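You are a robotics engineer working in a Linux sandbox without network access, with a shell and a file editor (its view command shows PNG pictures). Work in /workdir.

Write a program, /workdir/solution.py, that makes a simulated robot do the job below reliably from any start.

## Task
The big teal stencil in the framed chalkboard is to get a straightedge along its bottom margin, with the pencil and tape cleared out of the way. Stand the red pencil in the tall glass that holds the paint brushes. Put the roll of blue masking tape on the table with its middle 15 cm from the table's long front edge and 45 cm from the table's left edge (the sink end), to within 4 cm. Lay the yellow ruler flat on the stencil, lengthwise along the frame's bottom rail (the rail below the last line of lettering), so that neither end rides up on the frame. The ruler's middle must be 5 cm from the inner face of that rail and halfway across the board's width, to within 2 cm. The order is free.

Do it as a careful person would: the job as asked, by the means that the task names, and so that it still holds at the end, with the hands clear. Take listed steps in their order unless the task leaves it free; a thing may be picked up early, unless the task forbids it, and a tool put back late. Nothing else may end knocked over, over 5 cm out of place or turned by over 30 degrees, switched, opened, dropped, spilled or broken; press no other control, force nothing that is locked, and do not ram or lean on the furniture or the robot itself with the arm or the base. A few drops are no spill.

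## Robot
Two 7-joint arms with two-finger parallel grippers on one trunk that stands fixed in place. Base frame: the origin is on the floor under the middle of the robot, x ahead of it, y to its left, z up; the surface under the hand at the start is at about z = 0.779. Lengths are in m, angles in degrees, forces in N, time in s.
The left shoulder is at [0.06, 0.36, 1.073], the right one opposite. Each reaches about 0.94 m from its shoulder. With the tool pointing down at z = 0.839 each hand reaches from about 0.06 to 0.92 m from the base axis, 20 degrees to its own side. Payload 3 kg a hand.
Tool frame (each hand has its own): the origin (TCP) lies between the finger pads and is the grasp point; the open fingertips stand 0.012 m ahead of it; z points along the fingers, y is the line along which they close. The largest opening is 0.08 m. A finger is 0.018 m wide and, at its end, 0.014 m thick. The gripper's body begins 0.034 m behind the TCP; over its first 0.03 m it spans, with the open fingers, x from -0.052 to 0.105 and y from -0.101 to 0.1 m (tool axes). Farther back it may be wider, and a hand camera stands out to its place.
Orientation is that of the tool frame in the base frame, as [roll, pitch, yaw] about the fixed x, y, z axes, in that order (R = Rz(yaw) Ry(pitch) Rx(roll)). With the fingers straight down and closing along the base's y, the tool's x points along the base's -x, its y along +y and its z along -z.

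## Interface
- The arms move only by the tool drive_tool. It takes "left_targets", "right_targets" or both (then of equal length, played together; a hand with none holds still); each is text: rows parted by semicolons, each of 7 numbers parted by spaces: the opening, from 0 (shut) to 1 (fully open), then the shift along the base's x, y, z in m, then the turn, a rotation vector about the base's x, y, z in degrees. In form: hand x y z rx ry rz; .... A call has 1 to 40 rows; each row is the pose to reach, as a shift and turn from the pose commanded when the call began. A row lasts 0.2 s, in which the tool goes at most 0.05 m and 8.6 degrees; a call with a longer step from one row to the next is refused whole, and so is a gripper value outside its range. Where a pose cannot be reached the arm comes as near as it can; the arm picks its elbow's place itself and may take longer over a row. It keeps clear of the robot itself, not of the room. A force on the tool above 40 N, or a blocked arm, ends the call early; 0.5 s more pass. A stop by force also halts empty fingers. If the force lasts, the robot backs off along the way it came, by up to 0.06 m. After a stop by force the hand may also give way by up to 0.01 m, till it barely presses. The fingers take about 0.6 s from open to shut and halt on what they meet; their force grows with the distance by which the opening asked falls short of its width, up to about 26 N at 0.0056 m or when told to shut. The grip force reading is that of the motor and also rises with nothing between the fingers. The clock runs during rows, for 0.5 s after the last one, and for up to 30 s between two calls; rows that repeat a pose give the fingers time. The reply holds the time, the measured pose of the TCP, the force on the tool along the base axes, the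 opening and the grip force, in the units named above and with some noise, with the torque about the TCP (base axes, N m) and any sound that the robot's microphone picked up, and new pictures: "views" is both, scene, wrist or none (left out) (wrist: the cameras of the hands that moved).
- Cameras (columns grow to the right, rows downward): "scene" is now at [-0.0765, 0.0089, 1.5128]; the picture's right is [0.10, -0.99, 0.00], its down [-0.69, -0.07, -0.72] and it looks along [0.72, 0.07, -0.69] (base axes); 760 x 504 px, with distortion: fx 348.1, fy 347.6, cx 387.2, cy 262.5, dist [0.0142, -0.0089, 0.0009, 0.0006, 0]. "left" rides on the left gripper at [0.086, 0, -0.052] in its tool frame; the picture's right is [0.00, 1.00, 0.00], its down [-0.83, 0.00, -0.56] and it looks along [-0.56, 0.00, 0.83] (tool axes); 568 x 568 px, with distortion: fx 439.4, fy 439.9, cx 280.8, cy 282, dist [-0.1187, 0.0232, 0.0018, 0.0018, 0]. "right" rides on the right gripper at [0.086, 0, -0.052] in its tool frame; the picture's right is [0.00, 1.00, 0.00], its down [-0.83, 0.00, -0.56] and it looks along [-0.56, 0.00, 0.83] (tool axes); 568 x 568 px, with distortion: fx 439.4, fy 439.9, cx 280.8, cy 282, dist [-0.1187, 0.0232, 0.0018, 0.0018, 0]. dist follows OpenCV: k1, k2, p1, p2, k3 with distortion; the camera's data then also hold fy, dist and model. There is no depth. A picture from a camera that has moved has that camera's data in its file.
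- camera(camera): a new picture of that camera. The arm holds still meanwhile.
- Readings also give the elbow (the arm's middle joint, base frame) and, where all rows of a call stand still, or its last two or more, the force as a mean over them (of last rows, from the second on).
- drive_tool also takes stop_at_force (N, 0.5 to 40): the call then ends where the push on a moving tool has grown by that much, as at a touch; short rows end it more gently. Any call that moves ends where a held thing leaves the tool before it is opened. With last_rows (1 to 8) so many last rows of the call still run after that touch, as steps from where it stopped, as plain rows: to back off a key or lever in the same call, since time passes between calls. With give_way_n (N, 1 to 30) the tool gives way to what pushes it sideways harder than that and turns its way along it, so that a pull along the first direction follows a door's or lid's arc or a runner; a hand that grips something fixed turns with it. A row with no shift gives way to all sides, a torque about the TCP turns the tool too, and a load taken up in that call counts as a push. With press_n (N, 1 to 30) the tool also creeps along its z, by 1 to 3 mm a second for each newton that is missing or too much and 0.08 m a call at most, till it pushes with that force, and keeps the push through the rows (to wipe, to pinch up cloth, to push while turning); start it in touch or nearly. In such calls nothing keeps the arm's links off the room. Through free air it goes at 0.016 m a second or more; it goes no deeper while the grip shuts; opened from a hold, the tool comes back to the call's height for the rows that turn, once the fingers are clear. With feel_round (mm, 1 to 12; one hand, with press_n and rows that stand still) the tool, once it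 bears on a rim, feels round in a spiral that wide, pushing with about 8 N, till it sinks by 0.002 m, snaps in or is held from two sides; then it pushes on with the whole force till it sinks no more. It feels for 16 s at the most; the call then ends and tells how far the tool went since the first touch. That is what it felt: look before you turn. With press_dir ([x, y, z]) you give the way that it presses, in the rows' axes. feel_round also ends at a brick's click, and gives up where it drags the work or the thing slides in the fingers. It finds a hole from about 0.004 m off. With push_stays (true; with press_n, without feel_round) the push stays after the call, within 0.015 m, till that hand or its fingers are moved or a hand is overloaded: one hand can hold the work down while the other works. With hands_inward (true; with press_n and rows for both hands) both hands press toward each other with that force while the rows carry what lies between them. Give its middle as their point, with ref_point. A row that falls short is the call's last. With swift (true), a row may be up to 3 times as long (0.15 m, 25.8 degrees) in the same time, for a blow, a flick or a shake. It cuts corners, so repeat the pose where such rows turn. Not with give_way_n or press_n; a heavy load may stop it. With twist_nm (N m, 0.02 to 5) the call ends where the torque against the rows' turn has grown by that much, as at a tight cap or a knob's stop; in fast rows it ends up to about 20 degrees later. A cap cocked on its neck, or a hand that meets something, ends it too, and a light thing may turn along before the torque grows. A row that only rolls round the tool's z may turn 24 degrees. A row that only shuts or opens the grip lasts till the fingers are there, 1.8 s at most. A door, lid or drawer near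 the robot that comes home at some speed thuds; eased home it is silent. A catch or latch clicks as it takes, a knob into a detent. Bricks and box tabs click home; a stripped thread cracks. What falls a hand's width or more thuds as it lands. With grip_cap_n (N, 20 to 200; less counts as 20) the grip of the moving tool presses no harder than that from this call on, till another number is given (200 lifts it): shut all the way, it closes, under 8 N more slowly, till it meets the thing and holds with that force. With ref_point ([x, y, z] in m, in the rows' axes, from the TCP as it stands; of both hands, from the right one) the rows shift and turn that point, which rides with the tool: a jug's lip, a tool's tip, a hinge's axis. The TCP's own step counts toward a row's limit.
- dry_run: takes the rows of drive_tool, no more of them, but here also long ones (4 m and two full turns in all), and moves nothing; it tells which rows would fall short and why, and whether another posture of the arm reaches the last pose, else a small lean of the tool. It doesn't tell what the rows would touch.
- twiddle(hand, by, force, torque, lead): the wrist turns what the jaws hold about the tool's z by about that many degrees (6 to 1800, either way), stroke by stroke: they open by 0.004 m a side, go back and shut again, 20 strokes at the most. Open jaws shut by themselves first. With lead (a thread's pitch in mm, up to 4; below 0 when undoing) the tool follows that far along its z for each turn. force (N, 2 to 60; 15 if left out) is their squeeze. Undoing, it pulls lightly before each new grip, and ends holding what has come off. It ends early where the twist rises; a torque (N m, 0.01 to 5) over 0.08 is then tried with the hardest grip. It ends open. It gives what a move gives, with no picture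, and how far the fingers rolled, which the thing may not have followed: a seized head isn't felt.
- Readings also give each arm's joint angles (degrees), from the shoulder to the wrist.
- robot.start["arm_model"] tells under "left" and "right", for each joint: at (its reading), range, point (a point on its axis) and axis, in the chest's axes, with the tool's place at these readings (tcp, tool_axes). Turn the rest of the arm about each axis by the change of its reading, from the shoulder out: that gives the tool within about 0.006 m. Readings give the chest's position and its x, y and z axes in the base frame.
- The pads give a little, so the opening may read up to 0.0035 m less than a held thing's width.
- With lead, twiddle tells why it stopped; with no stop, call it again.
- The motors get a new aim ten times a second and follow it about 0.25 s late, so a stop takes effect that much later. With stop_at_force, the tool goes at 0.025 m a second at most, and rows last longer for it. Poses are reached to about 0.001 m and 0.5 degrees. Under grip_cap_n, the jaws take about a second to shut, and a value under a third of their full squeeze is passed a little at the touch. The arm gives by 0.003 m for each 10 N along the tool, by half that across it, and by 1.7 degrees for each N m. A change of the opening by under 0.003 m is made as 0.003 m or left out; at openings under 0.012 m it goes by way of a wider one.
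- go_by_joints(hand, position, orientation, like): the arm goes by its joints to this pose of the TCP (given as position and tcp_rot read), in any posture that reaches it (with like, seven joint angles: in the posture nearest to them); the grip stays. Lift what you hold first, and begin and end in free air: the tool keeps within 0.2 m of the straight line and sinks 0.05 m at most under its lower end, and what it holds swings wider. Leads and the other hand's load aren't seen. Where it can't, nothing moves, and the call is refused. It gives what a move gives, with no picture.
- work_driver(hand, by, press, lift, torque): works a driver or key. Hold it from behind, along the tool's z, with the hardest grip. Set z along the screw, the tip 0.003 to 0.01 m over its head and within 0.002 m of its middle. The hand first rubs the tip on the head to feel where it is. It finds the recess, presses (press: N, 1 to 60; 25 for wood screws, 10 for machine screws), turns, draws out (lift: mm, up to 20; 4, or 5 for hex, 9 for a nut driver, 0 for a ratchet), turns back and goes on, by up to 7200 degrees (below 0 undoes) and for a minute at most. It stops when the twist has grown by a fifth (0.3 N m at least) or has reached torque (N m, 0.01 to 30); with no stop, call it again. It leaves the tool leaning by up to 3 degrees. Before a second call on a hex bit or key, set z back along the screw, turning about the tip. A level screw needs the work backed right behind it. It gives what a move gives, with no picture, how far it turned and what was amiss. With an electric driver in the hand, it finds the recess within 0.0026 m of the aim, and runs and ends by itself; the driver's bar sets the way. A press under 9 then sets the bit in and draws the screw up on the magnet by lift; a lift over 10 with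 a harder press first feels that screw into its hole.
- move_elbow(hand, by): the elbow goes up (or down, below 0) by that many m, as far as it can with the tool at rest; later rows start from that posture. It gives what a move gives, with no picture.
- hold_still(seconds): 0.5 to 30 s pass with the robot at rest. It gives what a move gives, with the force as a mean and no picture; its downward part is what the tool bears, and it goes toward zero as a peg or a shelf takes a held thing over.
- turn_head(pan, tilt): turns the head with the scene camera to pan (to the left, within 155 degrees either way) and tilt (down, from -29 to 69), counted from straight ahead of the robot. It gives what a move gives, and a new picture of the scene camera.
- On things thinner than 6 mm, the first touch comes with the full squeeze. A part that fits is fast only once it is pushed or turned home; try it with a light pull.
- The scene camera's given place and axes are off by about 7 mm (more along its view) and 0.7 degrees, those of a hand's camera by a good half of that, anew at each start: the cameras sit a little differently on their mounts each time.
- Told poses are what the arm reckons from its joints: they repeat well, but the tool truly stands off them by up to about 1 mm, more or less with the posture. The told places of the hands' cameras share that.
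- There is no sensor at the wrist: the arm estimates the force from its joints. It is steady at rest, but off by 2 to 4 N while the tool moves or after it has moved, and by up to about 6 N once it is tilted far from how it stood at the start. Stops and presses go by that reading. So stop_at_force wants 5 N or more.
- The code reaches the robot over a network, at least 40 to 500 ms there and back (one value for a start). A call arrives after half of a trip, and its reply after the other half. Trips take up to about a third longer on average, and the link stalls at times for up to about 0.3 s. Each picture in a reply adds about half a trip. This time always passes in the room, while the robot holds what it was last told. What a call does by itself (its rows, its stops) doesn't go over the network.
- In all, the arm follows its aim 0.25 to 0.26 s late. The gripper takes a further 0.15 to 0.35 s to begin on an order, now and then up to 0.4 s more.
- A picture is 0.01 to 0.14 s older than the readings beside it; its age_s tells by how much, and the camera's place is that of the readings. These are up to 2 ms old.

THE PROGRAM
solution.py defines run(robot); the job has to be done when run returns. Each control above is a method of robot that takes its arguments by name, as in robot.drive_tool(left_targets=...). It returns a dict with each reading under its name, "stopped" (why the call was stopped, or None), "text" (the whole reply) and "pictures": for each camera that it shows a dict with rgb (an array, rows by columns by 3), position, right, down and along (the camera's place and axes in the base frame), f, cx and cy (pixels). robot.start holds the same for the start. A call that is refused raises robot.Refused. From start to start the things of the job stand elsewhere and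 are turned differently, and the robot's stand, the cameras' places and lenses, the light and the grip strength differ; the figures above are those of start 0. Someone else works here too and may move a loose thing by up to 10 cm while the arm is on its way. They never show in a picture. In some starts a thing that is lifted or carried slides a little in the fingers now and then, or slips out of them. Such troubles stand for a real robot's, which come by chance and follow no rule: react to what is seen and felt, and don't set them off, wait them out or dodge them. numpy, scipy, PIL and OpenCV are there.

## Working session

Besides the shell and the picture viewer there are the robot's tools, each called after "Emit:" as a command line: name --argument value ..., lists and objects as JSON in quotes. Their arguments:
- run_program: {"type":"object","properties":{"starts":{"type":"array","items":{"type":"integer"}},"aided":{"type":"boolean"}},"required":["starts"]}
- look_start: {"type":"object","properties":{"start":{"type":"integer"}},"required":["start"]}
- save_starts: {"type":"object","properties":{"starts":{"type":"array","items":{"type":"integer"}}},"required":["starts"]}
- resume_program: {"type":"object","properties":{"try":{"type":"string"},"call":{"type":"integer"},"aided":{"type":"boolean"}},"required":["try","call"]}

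Start 0 reads:
time_s: 0.0
left_position: [0.6057, 0.1696, 1.2052]
left_tcp_rot: [-180.0, 0.1, 180.0]
left_contact_force: [0.0, 0.0, 0.0]
left_ft_torque: [0.0, 0.0, 0.0]
left_grip_width: 0.0799
left_finger_force: 0.0
left_joint angles: [14.1, 2.8, 5.3, 95.3, -0.2, 81.8, 19.4]
left_elbow: [0.1531, 0.3289, 1.3851]
right_position: [0.5165, -0.3209, 1.217]
right_tcp_rot: [180.0, -0.1, -179.9]
right_contact_force: [0.0, 0.0, 0.0]
right_ft_torque: [0.0, 0.0, 0.0]
right_grip_width: 0.0799
right_finger_force: 0.0
right_joint angles: [-0.4, -18.5, 4.4, 116.9, 1.4, 81.6, 3.5]
right_elbow: [0.0379, -0.3527, 1.3989]
chest position: [0.0002, -0.0001, 1.073]
chest axes: [[1.0, 0.0, 0.0], [0.0, 1.0, 0.0], [0.0, 0.0, 1.0]]
head pan, tilt: [5.8, 44.0]
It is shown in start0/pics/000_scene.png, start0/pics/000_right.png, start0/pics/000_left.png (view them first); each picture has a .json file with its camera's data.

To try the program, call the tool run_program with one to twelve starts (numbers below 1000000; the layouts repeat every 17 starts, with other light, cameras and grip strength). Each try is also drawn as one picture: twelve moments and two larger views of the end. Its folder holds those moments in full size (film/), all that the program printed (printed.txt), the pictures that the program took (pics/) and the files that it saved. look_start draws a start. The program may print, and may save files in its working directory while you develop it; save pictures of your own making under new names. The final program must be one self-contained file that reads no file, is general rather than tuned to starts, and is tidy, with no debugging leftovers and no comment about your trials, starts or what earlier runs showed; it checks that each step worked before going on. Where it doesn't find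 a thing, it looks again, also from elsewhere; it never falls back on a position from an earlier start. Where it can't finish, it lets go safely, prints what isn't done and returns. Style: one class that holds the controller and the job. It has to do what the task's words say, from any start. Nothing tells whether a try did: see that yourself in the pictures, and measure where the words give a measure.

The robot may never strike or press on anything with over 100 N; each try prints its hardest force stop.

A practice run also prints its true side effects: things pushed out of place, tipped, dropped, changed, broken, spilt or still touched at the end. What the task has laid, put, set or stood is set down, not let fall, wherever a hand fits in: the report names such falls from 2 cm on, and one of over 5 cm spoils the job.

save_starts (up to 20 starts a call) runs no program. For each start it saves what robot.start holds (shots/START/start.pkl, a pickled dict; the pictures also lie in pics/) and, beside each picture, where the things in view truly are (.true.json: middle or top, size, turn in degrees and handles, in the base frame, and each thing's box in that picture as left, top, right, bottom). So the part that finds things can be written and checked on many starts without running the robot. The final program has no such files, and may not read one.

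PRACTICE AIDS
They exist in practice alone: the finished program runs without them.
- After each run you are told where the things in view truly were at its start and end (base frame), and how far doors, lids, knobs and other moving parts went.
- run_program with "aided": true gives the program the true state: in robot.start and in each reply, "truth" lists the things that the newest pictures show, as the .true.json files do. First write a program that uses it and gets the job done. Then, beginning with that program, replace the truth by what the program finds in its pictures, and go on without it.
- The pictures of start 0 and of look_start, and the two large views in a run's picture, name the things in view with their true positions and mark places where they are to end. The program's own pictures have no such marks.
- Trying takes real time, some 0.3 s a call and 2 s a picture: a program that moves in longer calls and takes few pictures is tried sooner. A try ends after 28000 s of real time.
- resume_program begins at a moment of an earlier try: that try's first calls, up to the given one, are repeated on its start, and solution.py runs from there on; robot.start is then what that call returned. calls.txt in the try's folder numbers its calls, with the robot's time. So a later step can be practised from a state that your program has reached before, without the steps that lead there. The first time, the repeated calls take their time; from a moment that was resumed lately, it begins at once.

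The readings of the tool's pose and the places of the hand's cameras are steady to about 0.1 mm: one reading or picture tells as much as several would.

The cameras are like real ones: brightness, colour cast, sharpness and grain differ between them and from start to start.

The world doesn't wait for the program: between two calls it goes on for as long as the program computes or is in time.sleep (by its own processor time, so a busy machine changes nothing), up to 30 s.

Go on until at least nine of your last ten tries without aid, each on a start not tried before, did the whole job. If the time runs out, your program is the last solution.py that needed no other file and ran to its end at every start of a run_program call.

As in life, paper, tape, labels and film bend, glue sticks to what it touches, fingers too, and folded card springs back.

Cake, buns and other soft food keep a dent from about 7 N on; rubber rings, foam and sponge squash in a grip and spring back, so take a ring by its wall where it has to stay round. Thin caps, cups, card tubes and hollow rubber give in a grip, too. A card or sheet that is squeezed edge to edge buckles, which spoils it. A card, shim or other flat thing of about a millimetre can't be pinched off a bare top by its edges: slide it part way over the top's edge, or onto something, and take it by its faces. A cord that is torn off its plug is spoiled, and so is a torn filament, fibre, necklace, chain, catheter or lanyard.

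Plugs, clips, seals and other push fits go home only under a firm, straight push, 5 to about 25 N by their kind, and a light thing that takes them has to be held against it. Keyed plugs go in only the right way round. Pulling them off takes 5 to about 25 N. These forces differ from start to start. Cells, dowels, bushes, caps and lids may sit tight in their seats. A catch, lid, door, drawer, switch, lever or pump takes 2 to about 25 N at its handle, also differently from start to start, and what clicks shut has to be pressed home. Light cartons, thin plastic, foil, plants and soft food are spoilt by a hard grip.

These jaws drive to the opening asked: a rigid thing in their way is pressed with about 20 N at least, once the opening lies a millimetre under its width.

```bash
cd /workdir; ls -laR . | head -50; cat start0/pics/*.json; nproc; free -g; python3 -c "import cv2, scipy, numpy; print(cv2.__version__, scipy.__version__, numpy.__version__)"; python3 --version
```

```text
.:
total 16
drwxr-xr-x  4 agent agent 4096 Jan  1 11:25 .
drwxr-xr-x 22 root  root  4096 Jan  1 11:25 ..
drwxr-xr-x  2 agent agent 4096 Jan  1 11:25 pics
drwxr-xr-x  3 agent agent 4096 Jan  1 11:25 start0

./pics:
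total 8
drwxr-xr-x 2 agent agent 4096 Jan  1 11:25 .
drwxr-xr-x 4 agent agent 4096 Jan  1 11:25 ..

./start0:
total 12
drwxr-xr-x 3 agent agent 4096 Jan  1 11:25 .
drwxr-xr-x 4 agent agent 4096 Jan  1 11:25 ..
drwxr-xr-x 2 agent agent 4096 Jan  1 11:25 pics

./start0/pics:
total 1328
drwxr-xr-x 2 agent agent   4096 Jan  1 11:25 .
drwxr-xr-x 3 agent agent   4096 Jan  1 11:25 ..
-rw-r--r-- 1 agent agent    273 Jan  1  1970 000_left.json
-rw-r--r-- 1 agent agent 440740 Jan  1  1970 000_left.png
-rw-r--r-- 1 agent agent    271 Jan  1  1970 000_right.json
-rw-r--r-- 1 agent agent 429774 Jan  1  1970 000_right.png
-rw-r--r-- 1 agent agent    277 Jan  1  1970 000_scene.json
-rw-r--r-- 1 agent agent 463586 Jan  1  1970 000_scene.png
{"position": [0.5194, 0.169, 1.258], "right": [-0.0004, 1.0, -0.0016], "down": [0.8266, 0.0013, 0.5628], "along": [0.5628, -0.0011, -0.8266], "f": 439.4, "cx": 280.8, "cy": 282.0, "fy": 439.9, "dist": [-0.1187, 0.0232, 0.0018, 0.0018, 0], "model": "radial", "age_s": 0.048}{"position": [0.43, -0.3218, 1.269], "right": [-0.0022, 1.0, -0.001], "down": [0.8275, 0.0024, 0.5613], "along": [0.5613, 0.0004, -0.8275], "f": 439.4, "cx": 280.8, "cy": 282.0, "fy": 439.9, "dist": [-0.1187, 0.0232, 0.0018, 0.0018, 0], "model": "radial", "age_s": 0.034}{"position": [-0.0765, 0.0089, 1.5128], "right": [0.1018, -0.9948, 0.0], "down": [-0.6909, -0.0707, -0.7195], "along": [0.7157, 0.0732, -0.6945], "f": 348.1, "cx": 387.2, "cy": 262.5, "fy": 347.6, "dist": [0.0142, -0.0089, 0.0009, 0.0006, 0], "model": "radial", "age_s": 0.049}2
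               total        used        free      shared  buff/cache   available
Mem:               3           0           3           0           0           3
Swap:              0           0           0
4.12.0 1.16.1 2.3.5
Python 3.13.15
```

View /workdir/start0/pics/000_scene.png

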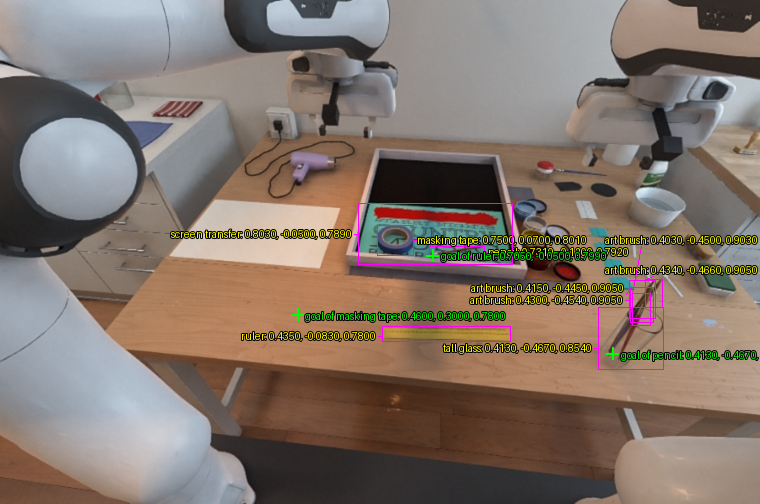

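View /workdir/start0/pics/000_left.png

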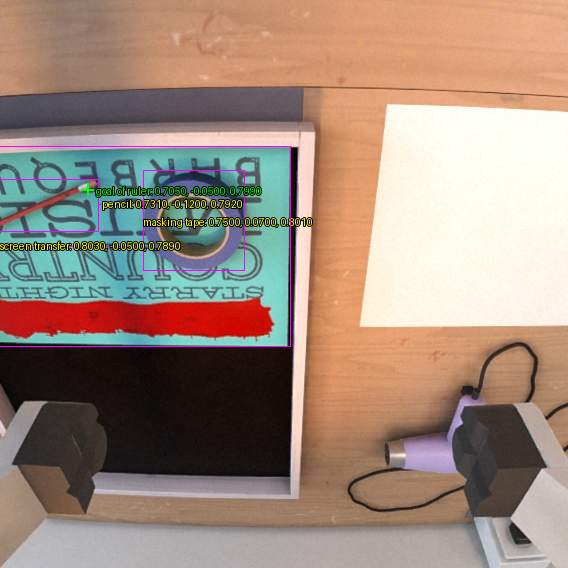

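View /workdir/start0/pics/000_right.png

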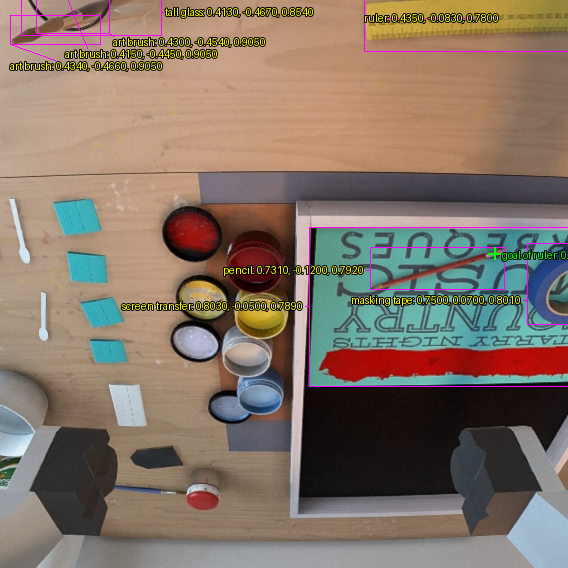

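Emit:
save_starts --starts '[0,1,2,3,4,5,6,7,8,9,10,11,12,13,14,15,16]'

```text
shots/0: start.pkl, pics/000_scene.true.json, pics/000_right.true.json, pics/000_left.true.json
shots/1: start.pkl, pics/000_scene.true.json, pics/000_right.true.json, pics/000_left.true.json
shots/2: start.pkl, pics/000_scene.true.json, pics/000_right.true.json, pics/000_left.true.json
shots/3: start.pkl, pics/000_scene.true.json, pics/000_right.true.json, pics/000_left.true.json
shots/4: start.pkl, pics/000_scene.true.json, pics/000_right.true.json, pics/000_left.true.json
shots/5: start.pkl, pics/000_scene.true.json, pics/000_right.true.json, pics/000_left.true.json
shots/6: start.pkl, pics/000_scene.true.json, pics/000_right.true.json, pics/000_left.true.json
shots/7: start.pkl, pics/000_scene.true.json, pics/000_right.true.json, pics/000_left.true.json
shots/8: start.pkl, pics/000_scene.true.json, pics/000_right.true.json, pics/000_left.true.json
shots/9: start.pkl, pics/000_scene.true.json, pics/000_right.true.json, pics/000_left.true.json
shots/10: start.pkl, pics/000_scene.true.json, pics/000_right.true.json, pics/000_left.true.json
shots/11: start.pkl, pics/000_scene.true.json, pics/000_right.true.json, pics/000_left.true.json
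shots/12: start.pkl, pics/000_scene.true.json, pics/000_right.true.json, pics/000_left.true.json
shots/13: start.pkl, pics/000_scene.true.json, pics/000_right.true.json, pics/000_left.true.json
shots/14: start.pkl, pics/000_scene.true.json, pics/000_right.true.json, pics/000_left.true.json
shots/15: start.pkl, pics/000_scene.true.json, pics/000_right.true.json, pics/000_left.true.json
shots/16: start.pkl, pics/000_scene.true.json, pics/000_right.true.json, pics/000_left.true.json
```

```bash
cd /workdir; ls -R shots/0; cat shots/0/pics/000_scene.true.json; echo; python3 -c "
import pickle
s=pickle.load(open('shots/0/start.pkl','rb'))
for k,v in s.items():
    if k=='pictures':
        for c,p in v.items():
            print(c,{a:(b if a!='rgb' else b.shape) for a,b in p.items()})
    else: print(k,':',v)
"
```

```text
shots/0:
pics
start.pkl

shots/0/pics:
000_left.json
000_left.png
000_left.true.json
000_right.json
000_right.png
000_right.true.json
000_scene.json
000_scene.png
000_scene.true.json
{"time_s": 0.0, "things": [{"name": "pencil", "centre": [0.731, -0.12, 0.792], "size": [0.172, 0.008, 0.008], "yaw": -70.0, "tilt": 13, "foot_top_z": [0.788, 0.797], "box": [429, 246, 484, 256]}, {"name": "tall glass", "centre": [0.413, -0.467, 0.854], "size": [0.064, 0.062, 0.15], "yaw": -14.0, "tilt": 0, "foot_top_z": [0.779, 0.929], "box": [598, 307, 663, 369]}, {"name": "masking tape", "centre": [0.75, 0.07, 0.801], "size": [0.112, 0.112, 0.025], "yaw": -90.0, "tilt": 0, "foot_top_z": [0.789, 0.814], "box": [377, 225, 413, 255]}, {"name": "wooden table leaf", "top": [0.46, -0.08, 0.779], "size": [1.56, 0.27], "yaw": -90.0}, {"name": "ruler", "centre": [0.435, -0.083, 0.78], "size": [0.312, 0.034, 0.003], "yaw": -85.0, "tilt": 0, "foot_top_z": [0.779, 0.782], "box": [382,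 326, 510, 341]}, {"name": "screen transfer", "centre": [0.803, -0.05, 0.789], "corners": [[0.95, -0.278, 0.789], [0.95, 0.179, 0.789], [0.656, 0.179, 0.789], [0.656, -0.278, 0.789]], "top_z": 0.789, "own_corners": [[0.656, 0.179, 0.789], [0.656, -0.278, 0.789], [0.95, -0.278, 0.789], [0.95, 0.179, 0.789]], "lies_open": 0.99, "box": [358, 203, 512, 264]}, {"name": "art brush", "centre": [0.43, -0.454, 0.905], "size": [0.225, 0.009, 0.01], "yaw": 36.0, "tilt": 87, "foot_top_z": [0.793, 1.018], "box": [629, 280, 655, 318]}, {"name": "art brush", "centre": [0.415, -0.445, 0.905], "size": [0.225, 0.009, 0.01], "yaw": 84.0, "tilt": 90, "foot_top_z": [0.793, 1.018], "box": [630, 287, 653, 322]}, {"name": "art brush", "centre": [0.434, -0.466, 0.905], "size": [0.225, 0.009, 0.01], "yaw": 4.0, "tilt": 84, "foot_top_z": [0.793, 1.018], "box": [645, 279, 662, 307]}, {"name": "art brush", "centre": [0.403, -0.45, 0.903], "size": [0.225, 0.009, 0.01], "yaw": 81.0, "tilt": 95, "foot_top_z": [0.792, 1.015], "box": [632, 293, 650, 325]}]}
stopped : None
text : time_s: 0.0
left_position: [0.6057, 0.1696, 1.2052]
left_tcp_rot: [-180.0, 0.1, 180.0]
left_contact_force: [0.0, 0.0, 0.0]
left_ft_torque: [0.0, 0.0, 0.0]
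left_grip_width: 0.0799
left_finger_force: 0.0
left_joint angles: [14.1, 2.8, 5.3, 95.3, -0.2, 81.8, 19.4]
left_elbow: [0.1531, 0.3289, 1.3851]
right_position: [0.5165, -0.3209, 1.217]
right_tcp_rot: [180.0, -0.1, -179.9]
right_contact_force: [0.0, 0.0, 0.0]
right_ft_torque: [0.0, 0.0, 0.0]
right_grip_width: 0.0799
right_finger_force: 0.0
right_joint angles: [-0.4, -18.5, 4.4, 116.9, 1.4, 81.6, 3.5]
right_elbow: [0.0379, -0.3527, 1.3989]
chest position: [0.0002, -0.0001, 1.073]
chest axes: [[1.0, 0.0, 0.0], [0.0, 1.0, 0.0], [0.0, 0.0, 1.0]]
head pan, tilt: [5.8, 44.0]
time_s : 0.0
left_position : [0.6057, 0.1696, 1.2052]
left_tcp_rot : [-180.0, 0.1, 180.0]
left_contact_force : [0.0, 0.0, 0.0]
left_ft_torque : [0.0, 0.0, 0.0]
left_grip_width : 0.0799
left_finger_force : 0.0
left_joint angles : [14.1, 2.8, 5.3, 95.3, -0.2, 81.8, 19.4]
left_elbow : [0.1531, 0.3289, 1.3851]
right_position : [0.5165, -0.3209, 1.217]
right_tcp_rot : [180.0, -0.1, -179.9]
right_contact_force : [0.0, 0.0, 0.0]
right_ft_torque : [0.0, 0.0, 0.0]
right_grip_width : 0.0799
right_finger_force : 0.0
right_joint angles : [-0.4, -18.5, 4.4, 116.9, 1.4, 81.6, 3.5]
right_elbow : [0.0379, -0.3527, 1.3989]
chest position : [0.0002, -0.0001, 1.073]
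chest axes : [[1.0, 0.0, 0.0], [0.0, 1.0, 0.0], [0.0, 0.0, 1.0]]
head pan, tilt : [5.8, 44.0]
scene {'position': array([-0.0765,  0.0089,  1.5128]), 'right': array([ 0.1018, -0.9948,  0.    ]), 'down': array([-0.6909, -0.0707, -0.7195]), 'along': array([ 0.7157,  0.0732, -0.6945]), 'f': 348.1, 'cx': 387.2, 'cy': 262.5, 'fy': 347.6, 'dist': array([ 0.0142, -0.0089,  0.0009,  0.0006,  0.    ]), 'model': 'radial', 'age_s': 0.049, 'rgb': (504, 760, 3)}
right {'position': array([ 0.43  , -0.3218,  1.269 ]), 'right': array([-0.0022,  1.    , -0.001 ]), 'down': array([0.8275, 0.0024, 0.5613]), 'along': array([ 5.613e-01,  4.000e-04, -8.275e-01]), 'f': 439.4, 'cx': 280.8, 'cy': 282.0, 'fy': 439.9, 'dist': array([-0.1187,  0.0232,  0.0018,  0.0018,  0.    ]), 'model': 'radial', 'age_s': 0.034, 'rgb': (568, 568, 3)}
left {'position': array([0.5194, 0.169 , 1.258 ]), 'right': array([-4.0e-04,  1.0e+00, -1.6e-03]), 'down': array([0.8266, 0.0013, 0.5628]), 'along': array([ 0.5628, -0.0011, -0.8266]), 'f': 439.4, 'cx': 280.8, 'cy': 282.0, 'fy': 439.9, 'dist': array([-0.1187,  0.0232,  0.0018,  0.0018,  0.    ]), 'model': 'radial', 'age_s': 0.048, 'rgb': (568, 568, 3)}
arm_model : {'left': {'at': [14.09, 2.82, 5.31, 95.29, -0.24, 81.84, 19.45], 'range': [[-164.0, 164.0], [-99.0, 99.0], [-164.0, 164.0], [6.0, 174.0], [-164.0, 164.0], [-33.0, 179.0], [-209.0, 119.0]], 'point': [[0.06, 0.36, 0.0], [0.06, 0.36, 0.0], [0.0751, 0.3562, 0.3156], [0.1528, 0.3288, 0.3116], [0.5224, 0.1989, 0.3391], [0.5224, 0.1989, 0.3391], [0.6055, 0.1696, 0.2322]], 'axis': [[0.0, 0.0, -1.0], [0.2434, 0.9699, 0.0], [-0.0477, 0.012, -0.9988], [0.3319, 0.9433, -0.0045], [-0.9337, 0.3292, 0.1409], [0.3325, 0.9431, -0.0004], [-0.0009, 0.0007, 1.0]], 'slides': [False, False, False, False, False, False, False], 'tcp':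 [0.6056, 0.1695, 0.1322], 'tool_axes': [[-1.0, -0.0005, -0.0009], [-0.0005, 1.0, -0.0007], [0.0009, -0.0007, -1.0]]}, 'right': {'at': [-0.35, -18.5, 4.43, 116.9, 1.41, 81.61, 3.54], 'range': [[-164.0, 164.0], [-99.0, 99.0], [-164.0, 164.0], [6.0, 174.0], [-164.0, 164.0], [-33.0, 179.0], [-209.0, 119.0]], 'point': [[0.06, -0.36, 0.0], [0.06, -0.36, 0.0], [-0.0403, -0.3594, 0.2997], [0.0378, -0.3535, 0.3258], [0.4288, -0.3265, 0.3509], [0.4288, -0.3265, 0.3509], [0.5165, -0.321, 0.2439]], 'axis': [[0.0, 0.0, 1.0], [0.0061, 1.0, 0.0], [-0.3173, 0.0019, 0.9483], [-0.0672, 0.9974, -0.0245], [0.9872, 0.0629, -0.1469], [-0.0636, 0.998, -0.0002], [-0.0009, -0.0003, -1.0]], 'slides': [False, False, False, False, False, False, False], 'tcp': [0.5164, -0.321, 0.1439], 'tool_axes': [[-1.0, -0.0019, 0.0009], [-0.0019, 1.0, -0.0003], [-0.0009, -0.0003, -1.0]]}}
```

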